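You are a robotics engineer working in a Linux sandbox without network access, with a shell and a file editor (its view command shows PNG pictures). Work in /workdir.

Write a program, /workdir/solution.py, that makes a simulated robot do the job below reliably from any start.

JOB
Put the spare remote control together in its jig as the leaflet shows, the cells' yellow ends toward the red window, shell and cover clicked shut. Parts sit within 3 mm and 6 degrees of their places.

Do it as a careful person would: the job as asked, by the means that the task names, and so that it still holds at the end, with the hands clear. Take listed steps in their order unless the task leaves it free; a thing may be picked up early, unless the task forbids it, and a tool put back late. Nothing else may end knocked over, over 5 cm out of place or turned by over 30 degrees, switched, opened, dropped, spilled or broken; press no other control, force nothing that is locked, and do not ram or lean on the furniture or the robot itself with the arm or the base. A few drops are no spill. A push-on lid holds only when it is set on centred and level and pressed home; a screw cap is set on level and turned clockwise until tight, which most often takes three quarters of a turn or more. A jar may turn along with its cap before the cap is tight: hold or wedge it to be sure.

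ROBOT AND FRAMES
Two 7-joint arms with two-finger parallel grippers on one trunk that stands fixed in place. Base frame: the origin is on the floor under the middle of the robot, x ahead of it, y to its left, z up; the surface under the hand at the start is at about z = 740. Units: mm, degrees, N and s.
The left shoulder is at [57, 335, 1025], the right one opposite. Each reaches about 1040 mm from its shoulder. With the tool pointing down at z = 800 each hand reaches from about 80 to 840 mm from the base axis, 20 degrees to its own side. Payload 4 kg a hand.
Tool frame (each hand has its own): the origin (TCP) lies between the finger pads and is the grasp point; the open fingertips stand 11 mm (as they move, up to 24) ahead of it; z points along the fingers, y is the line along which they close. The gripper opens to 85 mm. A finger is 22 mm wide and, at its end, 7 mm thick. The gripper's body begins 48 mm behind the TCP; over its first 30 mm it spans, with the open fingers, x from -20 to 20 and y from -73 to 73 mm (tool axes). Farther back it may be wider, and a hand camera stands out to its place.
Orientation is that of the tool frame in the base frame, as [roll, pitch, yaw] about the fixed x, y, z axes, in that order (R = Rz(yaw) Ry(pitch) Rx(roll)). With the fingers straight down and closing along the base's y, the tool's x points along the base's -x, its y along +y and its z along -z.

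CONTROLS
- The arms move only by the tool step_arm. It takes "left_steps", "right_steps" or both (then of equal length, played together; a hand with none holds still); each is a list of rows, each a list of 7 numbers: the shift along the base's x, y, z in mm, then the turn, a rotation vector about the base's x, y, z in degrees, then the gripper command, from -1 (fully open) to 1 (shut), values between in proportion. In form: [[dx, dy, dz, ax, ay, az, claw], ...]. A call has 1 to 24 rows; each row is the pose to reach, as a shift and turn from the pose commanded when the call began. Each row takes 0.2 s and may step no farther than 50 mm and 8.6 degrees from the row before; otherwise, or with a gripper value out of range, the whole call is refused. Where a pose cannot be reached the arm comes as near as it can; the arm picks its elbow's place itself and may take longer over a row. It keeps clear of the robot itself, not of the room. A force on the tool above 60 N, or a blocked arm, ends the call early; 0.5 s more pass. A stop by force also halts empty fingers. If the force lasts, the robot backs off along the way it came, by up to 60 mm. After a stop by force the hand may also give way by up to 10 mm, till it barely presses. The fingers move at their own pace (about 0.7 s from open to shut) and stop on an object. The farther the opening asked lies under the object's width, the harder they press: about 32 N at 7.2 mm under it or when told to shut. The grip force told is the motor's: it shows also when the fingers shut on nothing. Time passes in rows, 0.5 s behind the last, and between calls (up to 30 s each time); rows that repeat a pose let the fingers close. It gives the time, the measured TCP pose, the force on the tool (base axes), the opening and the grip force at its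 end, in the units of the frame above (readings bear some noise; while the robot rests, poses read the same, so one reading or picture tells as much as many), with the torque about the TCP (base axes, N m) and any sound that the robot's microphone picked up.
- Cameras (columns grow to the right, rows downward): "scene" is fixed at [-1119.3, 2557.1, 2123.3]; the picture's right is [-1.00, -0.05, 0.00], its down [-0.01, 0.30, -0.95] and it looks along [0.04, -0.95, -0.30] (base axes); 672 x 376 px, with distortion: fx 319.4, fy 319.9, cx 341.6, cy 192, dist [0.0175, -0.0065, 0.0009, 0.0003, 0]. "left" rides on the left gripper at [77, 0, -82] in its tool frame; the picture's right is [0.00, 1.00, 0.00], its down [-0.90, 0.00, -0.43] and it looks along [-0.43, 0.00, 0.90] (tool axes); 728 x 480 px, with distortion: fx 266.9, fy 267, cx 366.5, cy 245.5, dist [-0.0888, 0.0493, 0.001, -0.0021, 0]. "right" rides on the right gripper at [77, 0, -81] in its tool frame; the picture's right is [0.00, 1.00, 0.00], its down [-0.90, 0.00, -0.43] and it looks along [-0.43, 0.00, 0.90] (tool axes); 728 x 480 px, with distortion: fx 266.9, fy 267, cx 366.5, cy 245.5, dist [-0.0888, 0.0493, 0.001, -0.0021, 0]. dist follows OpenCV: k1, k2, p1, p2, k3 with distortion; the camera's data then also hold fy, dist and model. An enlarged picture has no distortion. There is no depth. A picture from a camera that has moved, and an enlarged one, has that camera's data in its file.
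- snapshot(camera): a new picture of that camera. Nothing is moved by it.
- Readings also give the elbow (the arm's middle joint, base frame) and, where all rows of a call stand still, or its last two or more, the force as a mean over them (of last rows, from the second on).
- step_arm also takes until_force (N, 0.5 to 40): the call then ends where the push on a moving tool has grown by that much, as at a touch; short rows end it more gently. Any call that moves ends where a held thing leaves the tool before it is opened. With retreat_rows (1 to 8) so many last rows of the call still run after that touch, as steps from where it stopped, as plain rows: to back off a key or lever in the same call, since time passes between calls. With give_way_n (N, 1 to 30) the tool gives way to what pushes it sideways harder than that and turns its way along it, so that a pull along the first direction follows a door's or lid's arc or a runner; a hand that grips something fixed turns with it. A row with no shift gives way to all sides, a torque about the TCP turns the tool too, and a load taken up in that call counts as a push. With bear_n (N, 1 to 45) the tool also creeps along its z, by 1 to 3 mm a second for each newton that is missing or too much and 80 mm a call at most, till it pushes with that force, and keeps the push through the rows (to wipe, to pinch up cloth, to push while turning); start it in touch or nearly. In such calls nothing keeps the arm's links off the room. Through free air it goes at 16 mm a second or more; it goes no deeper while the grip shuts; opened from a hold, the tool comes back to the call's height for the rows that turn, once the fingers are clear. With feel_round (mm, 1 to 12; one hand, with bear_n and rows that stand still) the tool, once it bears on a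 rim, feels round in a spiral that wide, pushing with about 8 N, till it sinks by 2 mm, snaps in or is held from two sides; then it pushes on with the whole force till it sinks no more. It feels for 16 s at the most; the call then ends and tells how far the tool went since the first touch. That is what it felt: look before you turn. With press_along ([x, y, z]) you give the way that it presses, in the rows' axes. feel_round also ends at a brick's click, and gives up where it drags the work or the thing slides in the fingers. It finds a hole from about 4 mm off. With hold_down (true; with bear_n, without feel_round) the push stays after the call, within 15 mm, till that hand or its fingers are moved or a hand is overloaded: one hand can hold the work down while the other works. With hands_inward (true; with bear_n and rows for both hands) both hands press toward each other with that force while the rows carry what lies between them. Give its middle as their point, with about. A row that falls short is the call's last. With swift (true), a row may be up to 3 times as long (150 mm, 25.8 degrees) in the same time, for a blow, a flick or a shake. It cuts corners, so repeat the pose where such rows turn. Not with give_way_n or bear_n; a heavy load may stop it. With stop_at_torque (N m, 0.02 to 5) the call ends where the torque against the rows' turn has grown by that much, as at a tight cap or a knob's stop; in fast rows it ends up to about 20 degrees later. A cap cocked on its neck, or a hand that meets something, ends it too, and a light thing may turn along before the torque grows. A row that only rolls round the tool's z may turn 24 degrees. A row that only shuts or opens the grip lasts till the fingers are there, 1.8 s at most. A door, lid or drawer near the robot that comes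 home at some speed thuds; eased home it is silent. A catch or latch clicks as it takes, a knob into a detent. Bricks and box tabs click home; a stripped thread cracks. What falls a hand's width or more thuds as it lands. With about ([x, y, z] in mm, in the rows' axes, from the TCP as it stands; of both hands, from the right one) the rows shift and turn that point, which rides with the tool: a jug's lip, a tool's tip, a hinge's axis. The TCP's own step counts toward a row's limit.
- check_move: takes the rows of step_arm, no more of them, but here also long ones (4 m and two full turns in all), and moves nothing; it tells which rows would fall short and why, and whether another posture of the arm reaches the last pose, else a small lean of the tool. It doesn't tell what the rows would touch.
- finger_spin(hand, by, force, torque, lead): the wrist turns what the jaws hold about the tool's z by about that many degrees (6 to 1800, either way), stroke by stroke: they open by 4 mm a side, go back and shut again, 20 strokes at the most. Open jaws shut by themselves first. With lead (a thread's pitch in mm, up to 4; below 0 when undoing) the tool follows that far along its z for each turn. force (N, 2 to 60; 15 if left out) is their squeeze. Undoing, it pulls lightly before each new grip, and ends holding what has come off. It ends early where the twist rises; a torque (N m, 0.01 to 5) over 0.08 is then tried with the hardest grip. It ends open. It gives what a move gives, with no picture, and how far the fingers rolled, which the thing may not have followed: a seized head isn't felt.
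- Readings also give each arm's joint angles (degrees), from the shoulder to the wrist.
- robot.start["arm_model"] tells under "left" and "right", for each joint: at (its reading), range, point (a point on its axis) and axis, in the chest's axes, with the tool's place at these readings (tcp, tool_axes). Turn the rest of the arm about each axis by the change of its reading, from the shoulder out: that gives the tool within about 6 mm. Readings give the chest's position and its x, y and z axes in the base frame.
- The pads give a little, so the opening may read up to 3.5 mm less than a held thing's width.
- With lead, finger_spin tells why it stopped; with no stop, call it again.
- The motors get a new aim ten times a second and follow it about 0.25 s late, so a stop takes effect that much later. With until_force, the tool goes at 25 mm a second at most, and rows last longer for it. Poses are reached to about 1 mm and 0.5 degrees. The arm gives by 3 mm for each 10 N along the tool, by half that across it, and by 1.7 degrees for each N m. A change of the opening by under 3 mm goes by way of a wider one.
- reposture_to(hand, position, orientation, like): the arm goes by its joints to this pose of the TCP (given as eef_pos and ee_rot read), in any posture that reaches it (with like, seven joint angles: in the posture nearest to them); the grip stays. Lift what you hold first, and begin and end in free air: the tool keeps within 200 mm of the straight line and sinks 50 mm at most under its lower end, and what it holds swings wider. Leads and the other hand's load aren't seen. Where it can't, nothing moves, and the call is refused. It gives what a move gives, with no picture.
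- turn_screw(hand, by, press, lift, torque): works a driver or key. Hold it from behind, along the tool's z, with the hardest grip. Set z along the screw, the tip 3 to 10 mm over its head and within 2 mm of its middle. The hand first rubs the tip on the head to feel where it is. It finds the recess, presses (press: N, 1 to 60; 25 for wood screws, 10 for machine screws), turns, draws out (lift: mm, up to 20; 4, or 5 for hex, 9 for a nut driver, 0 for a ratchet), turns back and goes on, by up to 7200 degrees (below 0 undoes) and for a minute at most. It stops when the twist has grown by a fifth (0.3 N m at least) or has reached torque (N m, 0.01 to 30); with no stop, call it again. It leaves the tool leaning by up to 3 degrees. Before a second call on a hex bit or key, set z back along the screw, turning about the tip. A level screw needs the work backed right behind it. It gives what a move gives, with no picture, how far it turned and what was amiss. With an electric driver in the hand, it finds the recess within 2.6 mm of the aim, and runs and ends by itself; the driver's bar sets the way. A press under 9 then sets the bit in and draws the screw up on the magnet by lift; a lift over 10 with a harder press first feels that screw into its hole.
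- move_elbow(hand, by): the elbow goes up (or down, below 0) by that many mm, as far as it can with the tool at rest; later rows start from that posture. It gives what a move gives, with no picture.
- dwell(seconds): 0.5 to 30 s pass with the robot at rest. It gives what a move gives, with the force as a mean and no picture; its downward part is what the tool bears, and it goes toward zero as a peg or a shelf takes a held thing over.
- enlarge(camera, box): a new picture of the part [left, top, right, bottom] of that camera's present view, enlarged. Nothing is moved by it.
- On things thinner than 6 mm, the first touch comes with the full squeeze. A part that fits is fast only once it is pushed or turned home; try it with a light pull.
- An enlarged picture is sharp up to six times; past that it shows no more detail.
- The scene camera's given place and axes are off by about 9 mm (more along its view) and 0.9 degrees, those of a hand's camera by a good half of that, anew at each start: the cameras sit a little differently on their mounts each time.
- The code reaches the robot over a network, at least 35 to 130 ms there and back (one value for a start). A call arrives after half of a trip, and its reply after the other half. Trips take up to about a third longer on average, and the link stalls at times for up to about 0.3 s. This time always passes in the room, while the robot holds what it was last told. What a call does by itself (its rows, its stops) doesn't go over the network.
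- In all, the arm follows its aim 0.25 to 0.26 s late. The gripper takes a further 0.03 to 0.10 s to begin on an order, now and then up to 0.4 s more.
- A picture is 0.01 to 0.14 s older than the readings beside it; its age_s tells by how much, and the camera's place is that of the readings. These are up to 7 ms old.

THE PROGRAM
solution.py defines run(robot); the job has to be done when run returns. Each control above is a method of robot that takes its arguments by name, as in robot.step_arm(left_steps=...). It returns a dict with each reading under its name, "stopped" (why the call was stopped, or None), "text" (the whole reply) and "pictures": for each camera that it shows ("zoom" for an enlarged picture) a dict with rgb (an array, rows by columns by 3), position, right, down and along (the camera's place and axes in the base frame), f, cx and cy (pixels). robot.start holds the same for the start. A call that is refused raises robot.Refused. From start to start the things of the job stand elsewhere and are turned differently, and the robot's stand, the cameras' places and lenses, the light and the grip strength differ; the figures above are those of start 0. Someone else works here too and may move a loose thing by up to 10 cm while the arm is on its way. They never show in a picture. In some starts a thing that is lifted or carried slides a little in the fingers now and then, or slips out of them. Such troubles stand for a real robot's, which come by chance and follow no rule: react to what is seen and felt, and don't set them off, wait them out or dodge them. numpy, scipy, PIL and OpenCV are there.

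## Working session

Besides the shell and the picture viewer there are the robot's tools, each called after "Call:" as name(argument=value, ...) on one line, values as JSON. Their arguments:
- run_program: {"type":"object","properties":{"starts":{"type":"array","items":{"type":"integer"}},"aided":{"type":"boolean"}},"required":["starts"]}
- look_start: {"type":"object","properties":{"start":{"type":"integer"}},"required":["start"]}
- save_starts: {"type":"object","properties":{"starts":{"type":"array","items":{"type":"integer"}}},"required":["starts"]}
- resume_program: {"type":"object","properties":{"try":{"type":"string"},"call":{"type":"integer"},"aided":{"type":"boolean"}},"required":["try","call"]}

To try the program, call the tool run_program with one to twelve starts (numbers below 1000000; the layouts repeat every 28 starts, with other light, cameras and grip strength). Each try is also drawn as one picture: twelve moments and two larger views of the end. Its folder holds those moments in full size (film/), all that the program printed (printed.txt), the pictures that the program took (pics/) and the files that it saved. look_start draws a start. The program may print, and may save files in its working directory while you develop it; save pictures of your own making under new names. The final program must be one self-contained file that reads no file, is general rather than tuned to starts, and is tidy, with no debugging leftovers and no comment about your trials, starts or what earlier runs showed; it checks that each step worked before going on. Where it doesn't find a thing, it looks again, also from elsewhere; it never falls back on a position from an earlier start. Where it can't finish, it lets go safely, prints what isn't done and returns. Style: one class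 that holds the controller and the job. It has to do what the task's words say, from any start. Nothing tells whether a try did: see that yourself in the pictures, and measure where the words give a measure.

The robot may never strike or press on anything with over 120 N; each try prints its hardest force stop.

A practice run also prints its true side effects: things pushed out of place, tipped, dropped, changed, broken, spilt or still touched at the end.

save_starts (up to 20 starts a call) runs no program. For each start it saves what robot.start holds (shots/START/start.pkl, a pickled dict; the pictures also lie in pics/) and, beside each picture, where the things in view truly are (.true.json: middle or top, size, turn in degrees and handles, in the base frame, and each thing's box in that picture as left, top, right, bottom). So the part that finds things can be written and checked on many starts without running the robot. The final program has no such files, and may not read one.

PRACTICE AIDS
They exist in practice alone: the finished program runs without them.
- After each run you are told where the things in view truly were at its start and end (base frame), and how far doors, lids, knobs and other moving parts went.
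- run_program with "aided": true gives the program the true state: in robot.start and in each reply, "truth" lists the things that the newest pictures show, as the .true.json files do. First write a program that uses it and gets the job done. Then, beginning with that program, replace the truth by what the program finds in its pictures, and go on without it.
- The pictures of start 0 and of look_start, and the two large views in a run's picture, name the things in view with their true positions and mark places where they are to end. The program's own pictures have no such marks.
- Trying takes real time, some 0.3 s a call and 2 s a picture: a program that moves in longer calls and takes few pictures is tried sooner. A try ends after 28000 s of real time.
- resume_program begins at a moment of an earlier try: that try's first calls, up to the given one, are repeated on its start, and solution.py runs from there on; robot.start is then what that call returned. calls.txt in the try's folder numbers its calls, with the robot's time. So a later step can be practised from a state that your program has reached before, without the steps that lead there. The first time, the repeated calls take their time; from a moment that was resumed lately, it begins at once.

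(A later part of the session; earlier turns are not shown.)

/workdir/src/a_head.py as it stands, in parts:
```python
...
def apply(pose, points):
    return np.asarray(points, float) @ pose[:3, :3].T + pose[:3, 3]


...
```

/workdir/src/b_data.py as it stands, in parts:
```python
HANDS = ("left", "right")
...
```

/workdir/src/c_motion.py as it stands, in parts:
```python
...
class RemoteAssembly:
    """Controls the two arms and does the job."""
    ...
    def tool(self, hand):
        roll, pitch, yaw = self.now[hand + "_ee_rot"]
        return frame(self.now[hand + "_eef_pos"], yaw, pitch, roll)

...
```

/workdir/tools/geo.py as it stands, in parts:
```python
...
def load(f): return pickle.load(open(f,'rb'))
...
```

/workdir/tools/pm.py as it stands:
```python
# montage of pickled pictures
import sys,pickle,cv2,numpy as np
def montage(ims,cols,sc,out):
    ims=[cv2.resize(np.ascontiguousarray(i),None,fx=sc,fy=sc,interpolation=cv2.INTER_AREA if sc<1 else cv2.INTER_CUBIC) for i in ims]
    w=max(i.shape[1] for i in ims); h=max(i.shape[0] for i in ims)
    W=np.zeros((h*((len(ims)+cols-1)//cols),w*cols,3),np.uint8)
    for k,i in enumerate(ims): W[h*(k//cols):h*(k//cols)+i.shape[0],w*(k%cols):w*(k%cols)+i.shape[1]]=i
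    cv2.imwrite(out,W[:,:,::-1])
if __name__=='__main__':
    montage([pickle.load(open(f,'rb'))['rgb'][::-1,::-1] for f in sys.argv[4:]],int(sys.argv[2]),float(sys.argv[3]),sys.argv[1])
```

View /workdir/tmp/a.png

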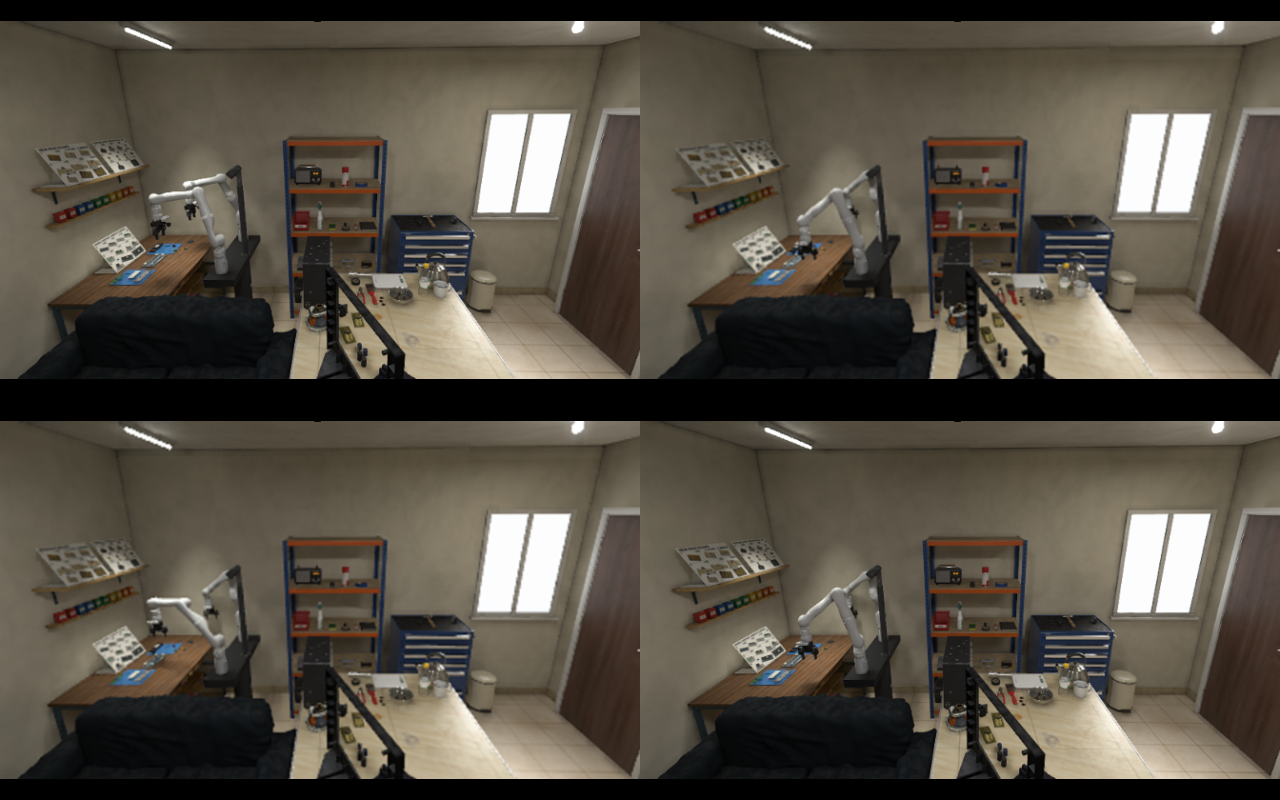

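```bash
cd /workdir; python3 -c "
import cv2,pickle,numpy as np,sys
sys.path.insert(0,'tools')
from pm import montage
ims=[cv2.imread('shots/4/pics/000_right.png')[::-1,::-1,::-1],cv2.resize(cv2.imread('shots/4/pics/000_scene.png')[100:300,30:330,::-1],(728,480),interpolation=cv2.INTER_CUBIC)]
for s in (2,3,5,8):
    P=pickle.load(open(f'runs/010_start{s}/survey.pkl','rb'))
    ims.append(P[3]['image'])
montage(ims,2,1,'tmp/a.png')
"
```

```text
(no output)
```

View /workdir/tmp/a.png

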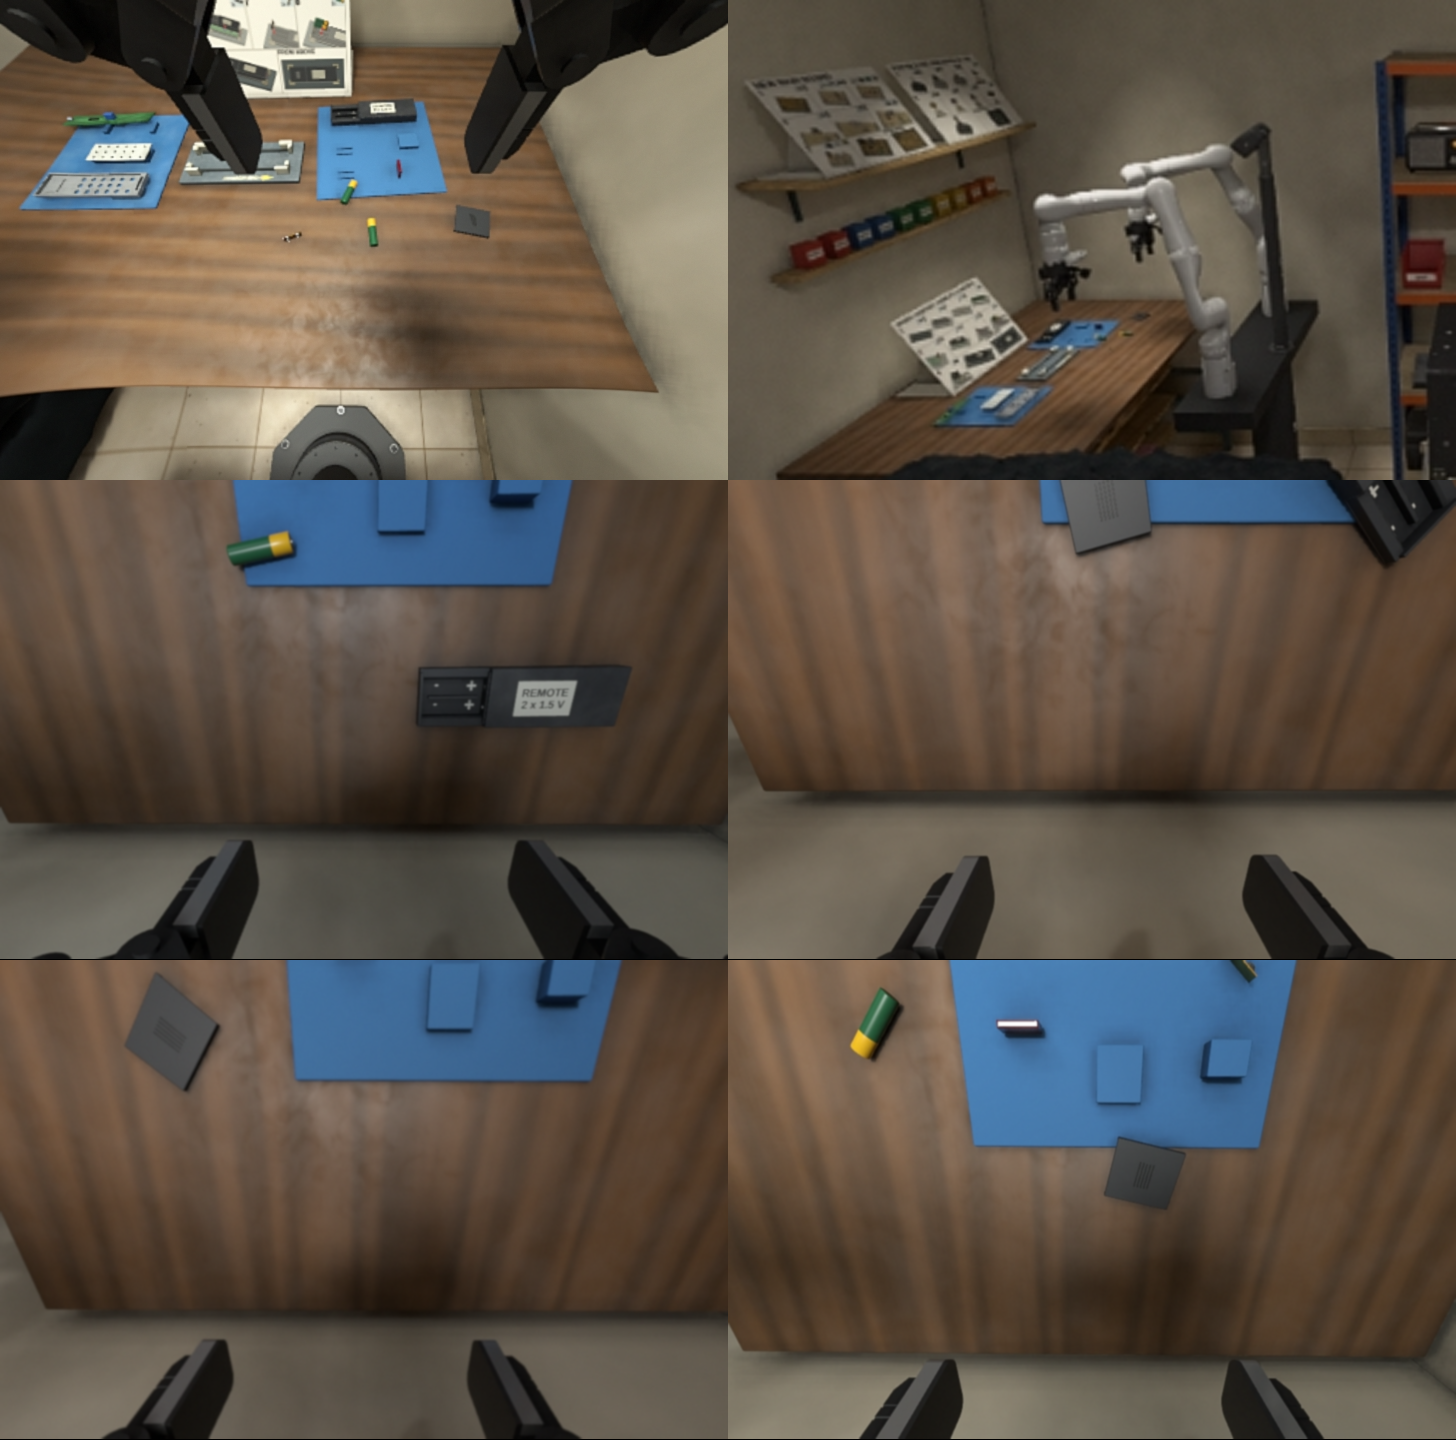

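```bash
cd /workdir; cat > tools/dev.py <<'EOF'
"""offline helpers that use the final-style sources"""
import sys,glob,pickle,json,os
sys.path.insert(0,'/workdir/tools')
from pm import montage
for f in sorted(glob.glob('/workdir/src/[a-h]_*.py')): pass
_src=''.join(open(f).read() for f in sorted(glob.glob('/workdir/src/[a-h]_*.py')))
open('/workdir/tmp/_all.py','w').write(_src)
exec(compile(_src,'/workdir/tmp/_all.py','exec'))
np.set_printoptions(precision=2,suppress=True,linewidth=200)
def load(f): return pickle.load(open(f,'rb'))
def pics_of(f): return [SimpleNamespace(**dict(d,image=d['image'].astype(np.float32))) for d in load(f)]
def truths(s):
    th={}
    for c in ('scene','left','right'):
        for t in json.load(open(f'/workdir/shots/{s%28}/pics/000_{c}.true.json'))['things']:
            th[(t['name'],tuple(t['centre']))]=t
    return [t for k,t in sorted(th.items())]
def offline(s):
    return RemoteAssembly(SimpleNamespace(start=load(f'/workdir/shots/{s%28}/start.pkl')))
def ortho(p,C,x0,x1,y0,y1,z,s=1):
    X,Y=np.meshgrid(np.arange(x1,x0,-1/s),np.arange(y1,y0,-1/s),indexing='ij')
    L=apply(inv(C),np.stack([X,Y,X*0+z],-1))
    uv=(L[...,:2]/np.maximum(L[...,2:],1)*p.f+p.centre).astype(np.float32)
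    return cv2.remap(p.image,uv,None,cv2.INTER_LINEAR)
EOF
cat > tmp/a.py <<'EOF'
exec(open('tools/dev.py').read())
ims=[]
for s in (2,3,5,8,12):
    P=pics_of(f'runs/010_start{s}/survey.pkl'); M=load(f'runs/010_start{s}/mount.pkl')
    O=np.zeros((800,1600,3)); best=np.full((800,1600),1e9)
    X,Y=np.meshgrid(np.arange(1100,300,-1),np.arange(800,-800,-1),indexing='ij')
    for p in P:
        C=p.tool@M[p.hand]; o=ortho(p,C,300,1100,-800,800,742); d=np.hypot(X-C[0,3],Y-C[1,3]+90); d[o.sum(2)==0]=1e9
        k=d<best; O[k]=o[k]; best[k]=d[k]
    O=O.astype(np.uint8)
    for y in range(-800,800,100): cv2.putText(O,str(y),(800-y-15,15),0,.5,(255,255,0)); O[::6,min(800-y,1599)]=255
    for x in range(400,1100,100): cv2.putText(O,str(x),(0,1100-x),0,.5,(255,255,0)); O[1100-x,::6]=255
    ims.append(O)
    print(s,[(t['name'],t['centre']) for t in truths(s) if 'jig' in t['name'] or 'mat' in t['name']])
montage(ims[:3],1,.85,'tmp/a.png')
EOF
python3 tmp/a.py
```

```text
2 [('battery mat', [670.0, -280.0, 753.0]), ('keypad mat', [663.0, 278.0, 746.0]), ('remote jig', [630.0, 0.0, 755.0])]
3 [('battery mat', [727.0, -232.0, 753.0]), ('keypad mat', [690.0, 337.0, 746.0]), ('remote jig', [680.0, 50.0, 755.0])]
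5 [('battery mat', [720.0, -280.0, 753.0]), ('keypad mat', [688.0, 282.0, 746.0]), ('remote jig', [680.0, 0.0, 755.0])]
8 [('battery mat', [670.0, -330.0, 753.0]), ('keypad mat', [658.0, 228.0, 746.0]), ('remote jig', [630.0, -50.0, 755.0])]
12 [('battery mat', [734.0, -174.0, 753.0]), ('remote jig', [680.0, 100.0, 755.0])]
```

View /workdir/tmp/a.png

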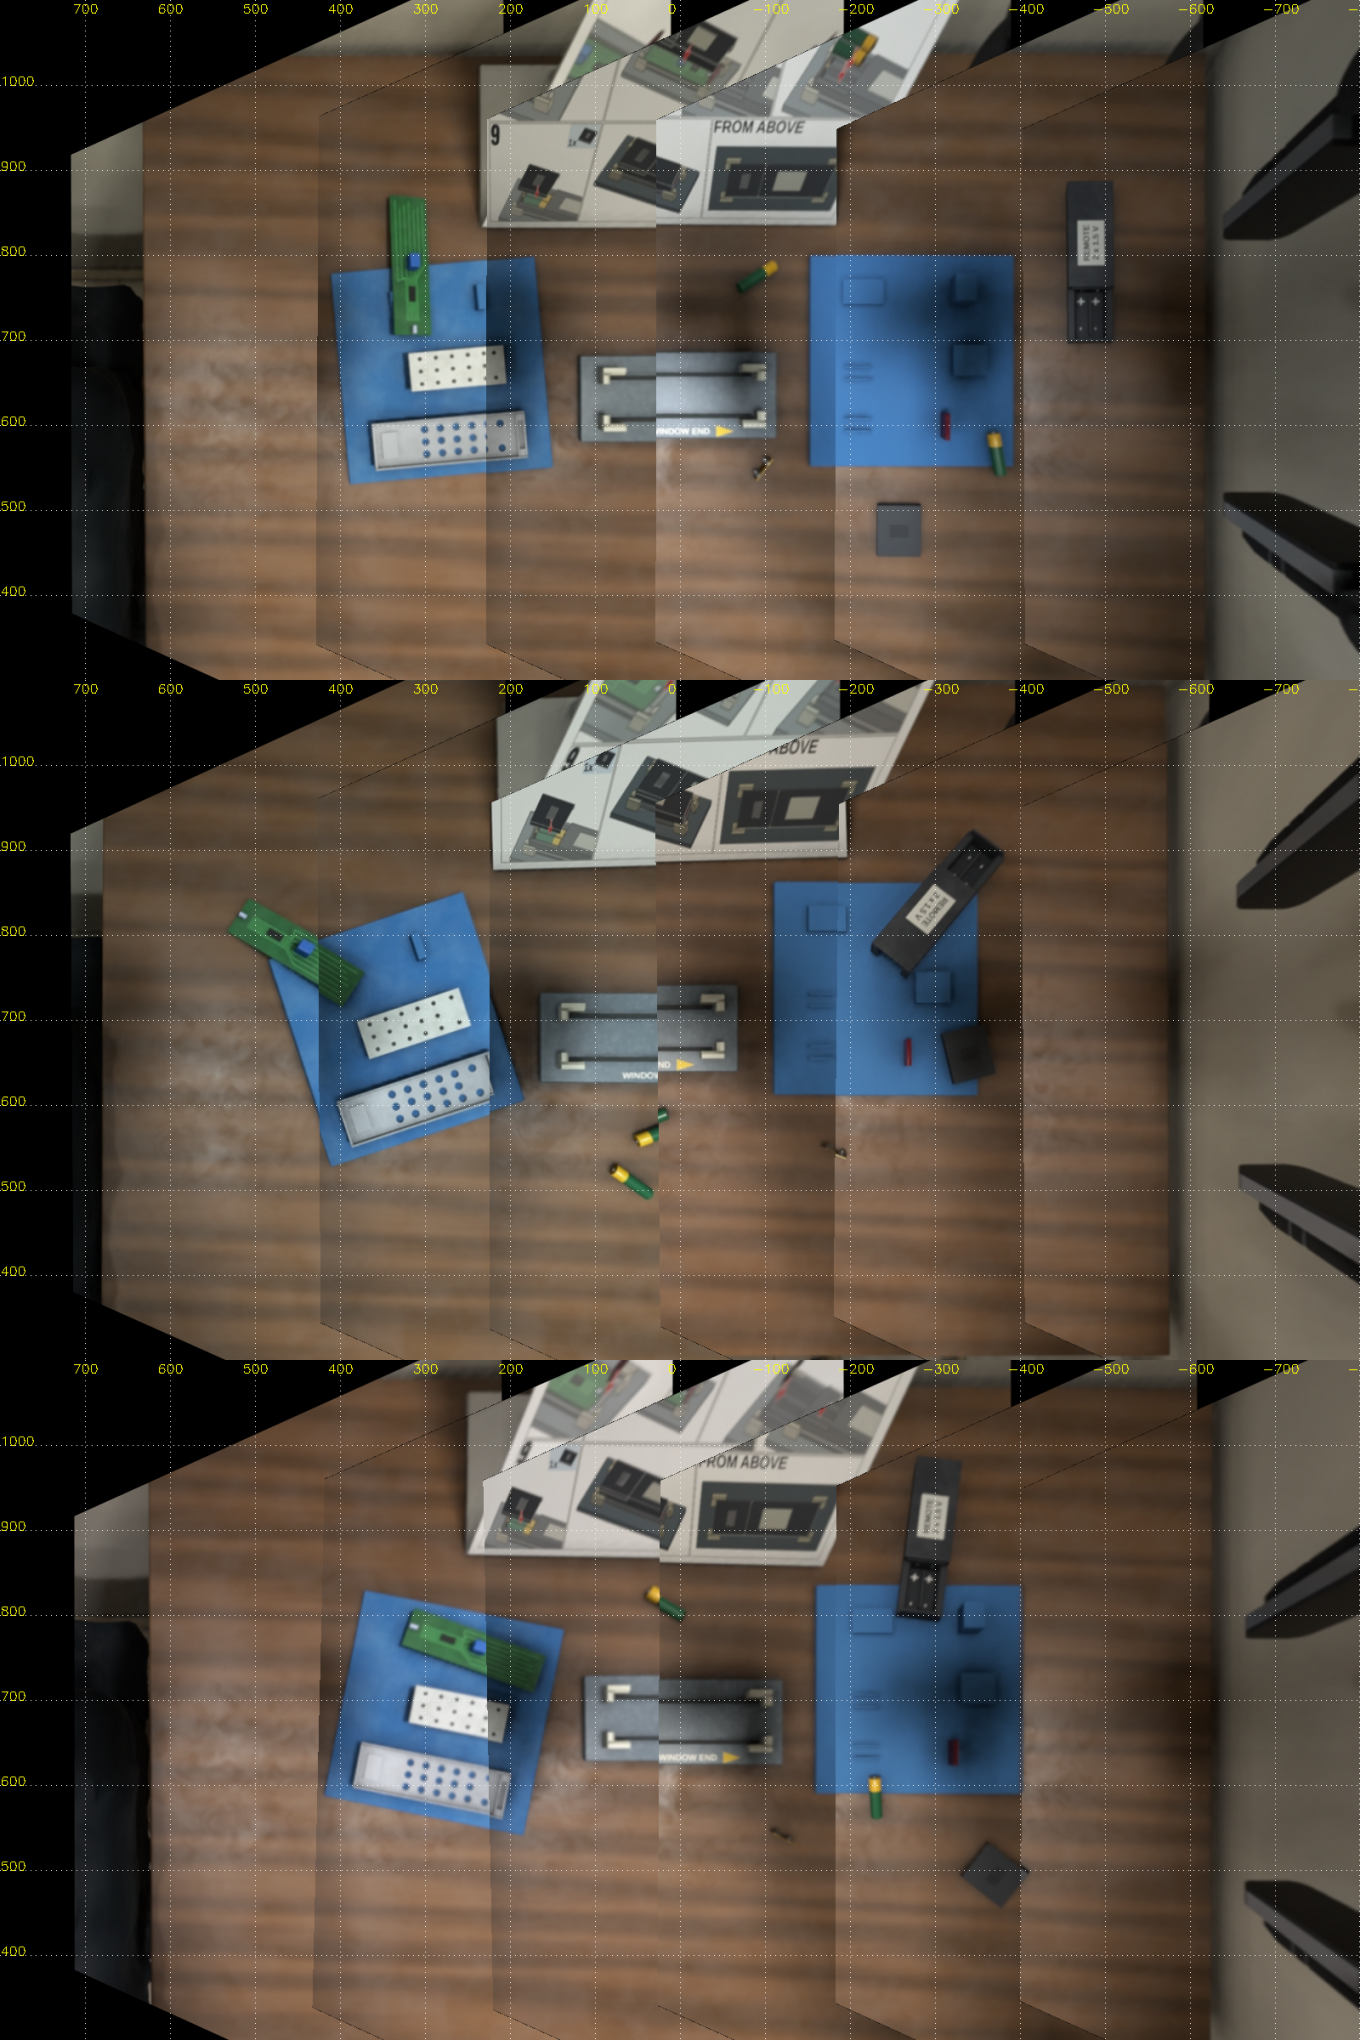

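```bash
cd /workdir; cat > tmp/a.py <<'EOF'
exec(open('tools/dev.py').read())
S={'L':np.array([60,330]),'R':np.array([60,-330])}
def d(p): return '%3d/%3d'%tuple(norm(np.array(p[:2])-S[k]) for k in 'LR')
for s in range(28):
    T=truths(s); n={}
    for t in T: n.setdefault(t['name'],[]).append(t)
    st=load(f'shots/{s}/start.pkl')
    j=np.array(n['remote jig'][0]['centre']) if 'remote jig' in n else None
    o=f"{s:2d} "+(f"jig {j[0]:.0f},{j[1]:4.0f} mid {d(j)} win {d(j+[0,-85,0])} spr {d(j+[0,85,0])}" if j is not None else 'jig ?')
    for k,a in (('front shell','F'),('rubber keypad','K'),('green circuit board','B'),('red window','W'),('back shell','S'),('spring contact','P'),('battery cell','C'),('battery cover','V')):
        for t in n.get(k,[]): o+=f" {a}{d(t['centre'])}"
    print(o, 'Rstart',np.round(st['right_eef_pos']), 'L',np.round(st['left_eef_pos']))
EOF
python3 tmp/a.py
```

```text
 0 jig 680, 100 mid 661/754 win 695/709 spr 636/805 F567/898 K645/935 B809/1088 W804/607 S913/629 P781/646 C613/528 C579/657 V729/582 Rstart [ 534. -102. 1008.] L [528. 339. 987.]
 1 jig 580,  50 mid 590/644 win 635/597 spr 555/697 F480/816 K560/853 B702/1004 W767/489 S931/681 P640/485 C515/487 C756/711 V678/551 Rstart [ 446. -112. 1034.] L [ 473.  267. 1085.]
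 2 jig 630,   0 mid 658/658 win 705/620 spr 620/705 F527/797 K608/847 B725/970 W838/535 S1090/738 P650/536 C866/505 C826/745 V721/415 Rstart [ 499. -290. 1035.] L [ 504.  202. 1013.]
 3 jig 680,  50 mid 680/727 win 719/686 spr 649/775 F554/847 K635/910 B728/1064 W840/595 S989/761 P701/501 C530/605 C590/630 V892/591 Rstart [ 511. -186. 1008.] L [ 526.  341. 1012.]
 4 jig ? F617/968 K695/1009 B809/1131 W805/667 S908/826 P587/621 C673/563 C711/651 V811/540 Rstart [ 452.  -88. 1077.] L [ 494.  385. 1088.]
 5 jig 680,   0 mid 702/702 win 746/666 spr 666/746 F549/834 K628/864 B702/906 W870/585 S1034/832 P663/529 C770/543 C818/833 V825/440 Rstart [ 494. -226. 1011.] L [ 426.  172. 1062.]
 6 jig 630,   0 mid 658/658 win 705/620 spr 620/705 F532/808 K613/851 B757/1001 W838/535 S847/665 P683/447 C662/491 C993/553 V854/452 Rstart [ 427. -171. 1072.] L [ 436.  147. 1071.]
 7 jig 630,   0 mid 658/658 win 705/620 spr 620/705 F522/833 K601/870 B719/812 W838/535 S920/691 P652/496 C750/401 C812/680 V855/474 Rstart [ 427. -169. 1065.] L [ 442.  126. 1088.]
 8 jig 630, -50 mid 685/635 win 735/602 spr 641/676 F528/758 K610/808 B734/823 W877/536 S669/506 C593/473 C812/423 V1023/650 Rstart [ 478. -350. 1089.] L [ 454.   76. 1028.]
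 9 jig 580,   0 mid 615/615 win 665/574 spr 574/665 F473/752 K555/795 B631/863 W825/497 S957/723 P762/688 C824/590 C692/712 V928/578 Rstart [ 496. -223.  998.] L [ 523.  241. 1035.]
10 jig 680, 100 mid 661/754 win 695/709 spr 636/805 F565/915 K642/950 B698/909 W799/596 S898/755 C672/483 C799/550 V990/631 Rstart [ 494. -226.  998.] L [ 515.  174. 1031.]
11 jig 680,  50 mid 680/727 win 719/686 spr 649/775 F571/888 K652/938 B731/1010 W828/575 S870/703 P630/608 C651/599 C831/811 V891/543 Rstart [ 425. -175. 1067.] L [ 503.  204. 1041.]
12 jig 680, 100 mid 661/754 win 695/709 spr 636/805 F583/930 K663/972 B812/1118 W802/609 S1007/852 P711/625 C668/511 C891/620 V747/449 Rstart [ 447. -107. 1069.] L [ 282.  598. 1077.]
13 jig 580, -50 mid 644/590 win 697/555 spr 597/635 F490/737 K571/780 B703/931 W835/485 S907/639 P564/500 C777/355 C725/741 V842/571 Rstart [ 482. -252. 1039.] L [ 512.  181. 1047.]
14 jig 630, -50 mid 685/635 win 735/602 spr 641/676 F500/805 K575/823 B721/958 W882/537 S1081/614 C727/412 C983/715 V887/721 Rstart [ 432. -158. 1068.] L [ 419.  190. 1089.]
15 jig 680,  50 mid 680/727 win 719/686 spr 649/775 F580/878 K660/922 B509/736 W836/580 S857/718 P779/466 C657/586 C981/571 V988/686 Rstart [ 473. -268. 1076.] L [ 443.  123. 1087.]
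16 jig 580, 100 mid 568/674 win 607/624 spr 539/731 F479/897 K549/917 B688/1037 W729/498 S818/657 P737/719 C786/417 C684/547 V892/721 Rstart [ 529. -124.  986.] L [ 476.  263. 1080.]
17 jig 580, 100 mid 568/674 win 607/624 spr 539/731 F483/866 K564/911 B720/1058 W729/498 S765/631 P797/483 C618/445 C671/786 V757/742 Rstart [ 435. -148. 1073.] L [ 485.  244. 1016.]
18 jig 630,   0 mid 658/658 win 705/620 spr 620/705 F532/808 K613/851 B752/999 W874/550 S744/793 P884/532 C867/594 C839/639 V751/399 Rstart [ 473. -268. 1025.] L [ 526.  137. 1018.]
19 jig 680,  50 mid 680/727 win 719/686 spr 649/775 F560/892 K636/923 B703/987 W834/588 S857/708 P940/615 C719/503 C837/515 V827/825 Rstart [ 490. -234. 1032.] L [ 478.  258. 1071.]
20 jig 680, -50 mid 727/680 win 775/649 spr 686/719 F575/787 K657/840 B780/1008 W908/586 S830/800 P758/439 C945/571 C775/588 V866/668 Rstart [ 483. -249. 1042.] L [ 526.  136. 1018.]
21 jig 730,  50 mid 726/770 win 762/732 spr 697/815 F605/907 K684/947 B768/1067 W870/638 S897/731 P864/588 C716/481 C1013/728 V940/629 Rstart [ 434. -151. 1056.] L [ 499.  216. 1032.]
22 jig 630,   0 mid 658/658 win 705/620 spr 620/705 F527/813 K609/869 B729/1030 W838/535 S879/687 P783/376 C794/525 C951/620 V1121/860 Rstart [ 538. -369. 1019.] L [ 449.   99. 1036.]
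23 jig 630, 150 mid 597/745 win 628/693 spr 577/802 F543/956 K609/973 B679/976 W728/559 S901/760 P704/705 C784/497 C766/747 V579/553 Rstart [ 445. -116. 1057.] L [ 423.  342. 1080.]
24 jig 580,  50 mid 590/644 win 635/597 spr 555/697 F460/791 K540/829 B603/948 W766/467 S798/596 P727/627 C939/590 C732/687 V668/416 Rstart [ 448. -106. 1038.] L [ 493.  229. 1056.]
25 jig 630,  50 mid 635/685 win 676/641 spr 602/735 F521/847 K599/879 B723/974 W800/539 S973/757 P599/450 C727/429 C692/613 V947/623 Rstart [ 493. -228. 1029.] L [483. 248. 996.]
26 jig 630, 150 mid 597/745 win 628/693 spr 577/802 F539/926 K615/962 B459/904 W728/559 S851/603 P538/582 C508/671 C828/809 V690/404 Rstart [ 530. -118. 1017.] L [ 508.  368. 1048.]
27 jig 580, -50 mid 644/590 win 697/555 spr 597/635 F485/756 K566/795 B718/938 W855/486 S997/564 P1087/835 C683/371 C619/431 V865/623 Rstart [ 530. -335.  990.] L [518. 166. 997.]
```

```bash
cd /workdir; cat shots/2/pics/000_right.true.json | python3 -c "
import json,sys
d=json.load(sys.stdin); print(d.keys())
for t in d['things'][:3]: print(t)"; ls runs/008_start1/*.pkl | tr '\n' ' '; cat > tmp/a.py <<'EOF'
exec(open('tools/dev.py').read())
def chroma(v): v=np.asarray(v,float)+3; return np.log(v[...,0]/v[...,1]),np.log(v[...,2]/v[...,1])
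for s in range(0,28,2):
    st=load(f'shots/{s}/start.pkl'); o=f'{s:2d}'
    for h in HANDS:
        im=st['pictures'][h]['rgb'].astype(float); u,v=chroma(im); L=im.mean(2)
        w=(u>.2)&(v<-.1)&(L>40); m=(u<-.3)&(v>.15)&(L>40); k=(L>np.percentile(L,98))&(abs(u)<.2)&(abs(v)<.25)
        o+=f' | {h[0]} wood {np.median(u[w]):.2f} {np.median(v[w]):.2f} {np.median(L[w]):.0f} mat {np.median(u[m]):.2f} {np.median(v[m]):.2f} {np.median(L[m]):.0f} white {np.median(u[k]):.2f} {np.median(v[k]):.2f} {np.median(L[k]):.0f}'
    print(o)
EOF
python3 tmp/a.py
```

```text
dict_keys(['time_s', 'things'])
{'name': 'front shell', 'centre': [584.0, 271.0, 757.0], 'size': [180.0, 52.0, 8.0], 'yaw': -85.0, 'tilt': 0, 'foot_top_z': [753.0, 760.0], 'box': [666, 205, 915, 257]}
{'name': 'rubber keypad', 'centre': [665.0, 263.0, 757.0], 'size': [115.0, 43.0, 8.0], 'yaw': -85.0, 'tilt': 0, 'foot_top_z': [753.0, 760.0], 'box': [662, 266, 778, 298]}
{'name': 'green circuit board', 'centre': [785.0, 315.0, 756.0], 'size': [165.0, 45.0, 14.0], 'yaw': -179.0, 'tilt': 10, 'foot_top_z': [740.0, 771.0], 'box': [652, 295, 762, 371]}
runs/008_start1/bs0.pkl runs/008_start1/bs0_0.pkl runs/008_start1/bs1.pkl runs/008_start1/bs1_0.pkl runs/008_start1/bs2.pkl runs/008_start1/bs2_0.pkl runs/008_start1/bs2_1.pkl runs/008_start1/bs3.pkl runs/008_start1/bs3_0.pkl runs/008_start1/ce0.pkl runs/008_start1/ce1.pkl runs/008_start1/cv0.pkl runs/008_start1/cv1.pkl runs/008_start1/cv2.pkl runs/008_start1/fs0.pkl runs/008_start1/fs0_0.pkl runs/008_start1/fs0_1.pkl runs/008_start1/fs1.pkl runs/008_start1/fs1_0.pkl runs/008_start1/fs1_1.pkl runs/008_start1/fs2.pkl runs/008_start1/fs2_0.pkl runs/008_start1/fs2_1.pkl runs/008_start1/jl0.pkl runs/008_start1/jl0_0.pkl runs/008_start1/jl0_1.pkl runs/008_start1/jl1.pkl runs/008_start1/jl2.pkl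 runs/008_start1/jl3.pkl runs/008_start1/jl3_0.pkl runs/008_start1/jl3_1.pkl runs/008_start1/jl4.pkl runs/008_start1/jl5.pkl runs/008_start1/jr0.pkl runs/008_start1/jr1.pkl runs/008_start1/jr2.pkl runs/008_start1/jr3.pkl runs/008_start1/jr4.pkl runs/008_start1/jr5.pkl runs/008_start1/kp0.pkl runs/008_start1/kp1.pkl runs/008_start1/kp2.pkl runs/008_start1/kp3.pkl runs/008_start1/kp4.pkl runs/008_start1/kp5.pkl runs/008_start1/kp5_0.pkl runs/008_start1/pcb0.pkl runs/008_start1/pcb0_0.pkl runs/008_start1/pcb1.pkl runs/008_start1/pcb1_0.pkl runs/008_start1/pcb2.pkl runs/008_start1/pcb2_0.pkl runs/008_start1/sp0.pkl runs/008_start1/sp1.pkl runs/008_start1/sp2.pkl runs/008_start1/sp3.pkl runs/008_start1/win0.pkl runs/008_start1/win1.pkl runs/008_start1/win2.pkl  0 | l wood 0.22 -0.28 90 mat -0.57 0.34 132 white -0.04 -0.02 215 | r wood 0.25 -0.29 81 mat -0.52 0.32 115 white 0.02 -0.07 204
 2 | l wood 0.24 -0.28 96 mat -0.53 0.31 138 white 0.01 -0.06 227 | r wood 0.22 -0.24 90 mat -0.55 0.37 147 white -0.01 -0.01 236
 4 | l wood 0.25 -0.31 97 mat -0.51 0.29 141 white 0.01 -0.07 228 | r wood 0.25 -0.32 96 mat -0.52 0.28 140 white 0.02 -0.08 238
 6 | l wood 0.22 -0.28 97 mat -0.57 0.34 147 white -0.04 -0.01 239 | r wood 0.25 -0.27 99 mat -0.52 0.33 145 white 0.00 -0.04 252
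 8 | l wood 0.29 -0.26 116 mat -0.46 0.31 152 white 0.00 -0.01 254 | r wood 0.24 -0.27 85 mat -0.53 0.33 120 white 0.00 -0.06 211
10 | l wood 0.25 -0.27 105 mat -0.52 0.32 145 white 0.00 -0.05 250 | r wood 0.25 -0.25 83 mat -0.53 0.34 119 white 0.02 -0.06 167
12 | l wood 0.25 -0.32 136 mat -0.49 0.27 161 white 0.02 -0.09 240 | r wood 0.28 -0.33 93 mat -0.48 0.27 121 white 0.05 -0.10 207
14 | l wood 0.24 -0.25 106 mat -0.53 0.33 164 white 0.00 0.00 254 | r wood 0.25 -0.28 97 mat -0.53 0.31 136 white 0.01 -0.07 226
16 | l wood 0.23 -0.25 88 mat -0.56 0.37 97 white -0.01 -0.03 219 | r wood 0.24 -0.31 71 mat -0.55 0.33 80 white 0.00 -0.08 191
18 | l wood 0.27 -0.29 86 mat -0.50 0.31 111 white 0.04 -0.07 198 | r wood 0.26 -0.30 99 mat -0.51 0.30 128 white 0.02 -0.08 214
20 | l wood 0.24 -0.27 103 mat -0.53 0.32 156 white 0.00 -0.01 254 | r wood 0.26 -0.29 85 mat -0.51 0.31 126 white 0.02 -0.06 212
22 | l wood 0.21 -0.29 103 mat -0.57 0.34 168 white -0.01 0.00 254 | r wood 0.23 -0.30 84 mat -0.55 0.31 123 white 0.00 -0.09 206
24 | l wood 0.25 -0.28 82 mat -0.53 0.34 104 white 0.01 -0.06 214 | r wood 0.27 -0.28 80 mat -0.50 0.33 104 white 0.04 -0.07 214
26 | l wood 0.23 -0.24 89 mat -0.55 0.36 117 white -0.00 -0.02 208 | r wood 0.24 -0.27 86 mat -0.53 0.34 121 white 0.01 -0.05 220
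```

```bash
cd /workdir; cat > tmp/a.py <<'EOF'
exec(open('tools/dev.py').read())
def chroma(v): v=np.asarray(v,float)+2; return np.log(v[...,0]/v[...,1]),np.log(v[...,2]/v[...,1])
ims=[]
L=[pics_of(f'runs/010_start{s}/survey.pkl')[k].image for s,k in ((2,4),(3,5),(5,5),(3,1))]+[cv2.GaussianBlur(load(f'runs/008_start1/{n}.pkl')['rgb'].astype(np.float32),(0,0),.8) for n in ('cv1','sp0')]
for im in L:
    u,v=chroma(im)
    w=np.clip((u-v+.5)/1.2,0,1); g=np.clip((u+v+.5),0,1)
    ims+=[im.astype(np.uint8),cv2.applyColorMap((w*255).astype(np.uint8),cv2.COLORMAP_TURBO)[...,::-1],cv2.applyColorMap((g*255).astype(np.uint8),cv2.COLORMAP_TURBO)[...,::-1]]
montage(ims,3,.65,'tmp/a.png')
EOF
python3 tmp/a.py
```

```text
(no output)
```

View /workdir/tmp/a.png

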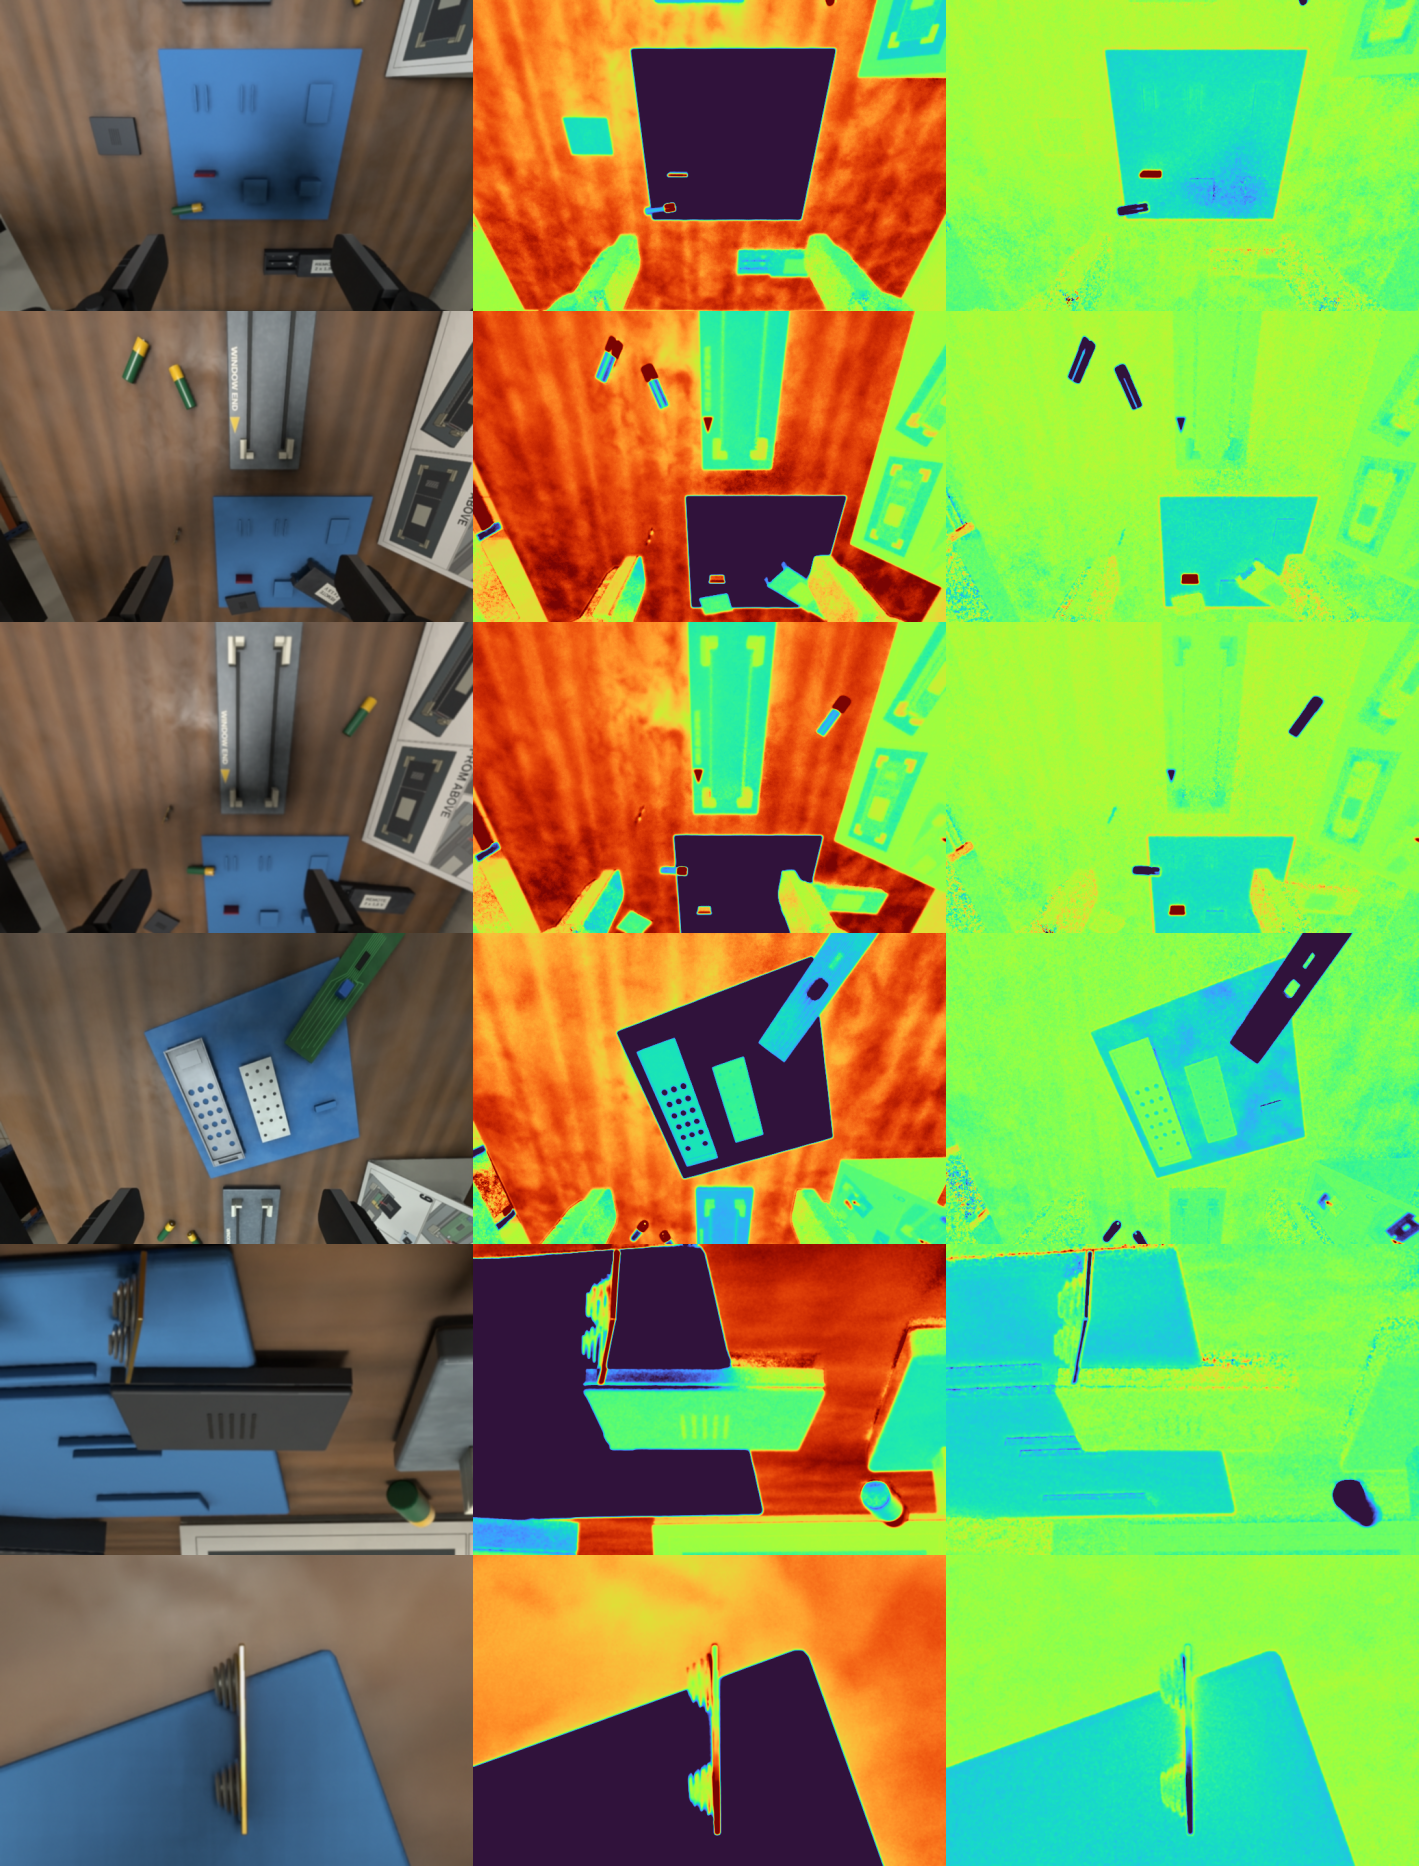

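```bash
cd /workdir; df -h . | tail -1; du -sh runs shots; grep -n "posts\|arrow\|model(" tools/cal2.py | head; cat runs/010_start2/pics/004_zoom.json; python3 - <<'EOF'
import json
seen=set()
for s in range(28):
    for c in ('scene','left','right'):
        for t in json.load(open(f'/workdir/shots/{s}/pics/000_{c}.true.json'))['things']:
            if ('leaflet' in t['name'] or 'battery mat' in t['name']) and (s,t['name']) not in seen:
                seen.add((s,t['name'])); print(s,t['name'][:7],t['centre'],t['size'],t['yaw'], end=' | ')
EOF
```

```text
/dev/vda        252G  1.8G   80G   3% /
332M	runs
108M	shots
0 battery [730.0, -173.0, 753.0] [240.0, 250.0, 26.0] -89.0 | 1 battery [620.0, -230.0, 753.0] [240.0, 250.0, 26.0] -90.0 | 2 battery [670.0, -280.0, 753.0] [240.0, 250.0, 26.0] -90.0 | 3 battery [727.0, -232.0, 753.0] [240.0, 250.0, 26.0] -90.0 | 5 battery [720.0, -280.0, 753.0] [240.0, 250.0, 26.0] -90.0 | 6 battery [670.0, -280.0, 753.0] [240.0, 250.0, 26.0] -90.0 | 7 battery [670.0, -280.0, 753.0] [240.0, 250.0, 26.0] -90.0 | 8 battery [670.0, -330.0, 753.0] [240.0, 250.0, 26.0] -90.0 | 9 battery [630.0, -289.0, 753.0] [240.0, 250.0, 26.0] -87.0 | 10 battery [720.0, -180.0, 753.0] [240.0, 250.0, 26.0] -90.0 | 11 battery [705.0, -231.0, 753.0] [240.0, 250.0, 26.0] -87.0 | 12 battery [734.0, -174.0, 753.0] [240.0, 250.0, 26.0] -92.0 | 13 battery [619.0, -315.0, 753.0] [240.0, 250.0, 26.0] -90.0 | 14 battery [670.0, -334.0, 753.0] [240.0, 250.0, 26.0] -89.0 | 15 battery [711.0, -236.0, 753.0] [240.0, 250.0, 26.0] -88.0 | 16 battery [620.0, -180.0, 753.0] [240.0, 250.0, 26.0] -90.0 | 16 remote  [875.0, 100.0, 873.0] [420.0, 193.0, 265.0] -90.0 | 17 battery [620.0, -180.0, 753.0] [240.0, 250.0, 26.0] -90.0 | 18 battery [684.0, -313.0, 753.0] [240.0, 250.0,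 26.0] -88.0 | 19 battery [720.0, -230.0, 753.0] [240.0, 250.0, 26.0] -90.0 | 20 battery [720.0, -330.0, 753.0] [240.0, 250.0, 26.0] -90.0 | 22 battery [670.0, -280.0, 753.0] [240.0, 250.0, 26.0] -90.0 | 23 battery [670.0, -130.0, 753.0] [240.0, 250.0, 26.0] -90.0 | 24 battery [600.0, -243.0, 753.0] [240.0, 250.0, 26.0] -89.0 | 25 battery [674.0, -237.0, 753.0] [240.0, 250.0, 26.0] -95.0 | 26 battery [670.0, -130.0, 753.0] [240.0, 250.0, 26.0] -90.0 | 27 battery [618.0, -337.0, 753.0] [240.0, 250.0, 26.0] -88.0 | 27 remote  [866.0, -49.0, 873.0] [420.0, 193.0, 265.0] -89.0 | cat: runs/010_start2/pics/004_zoom.json: No such file or directory
```

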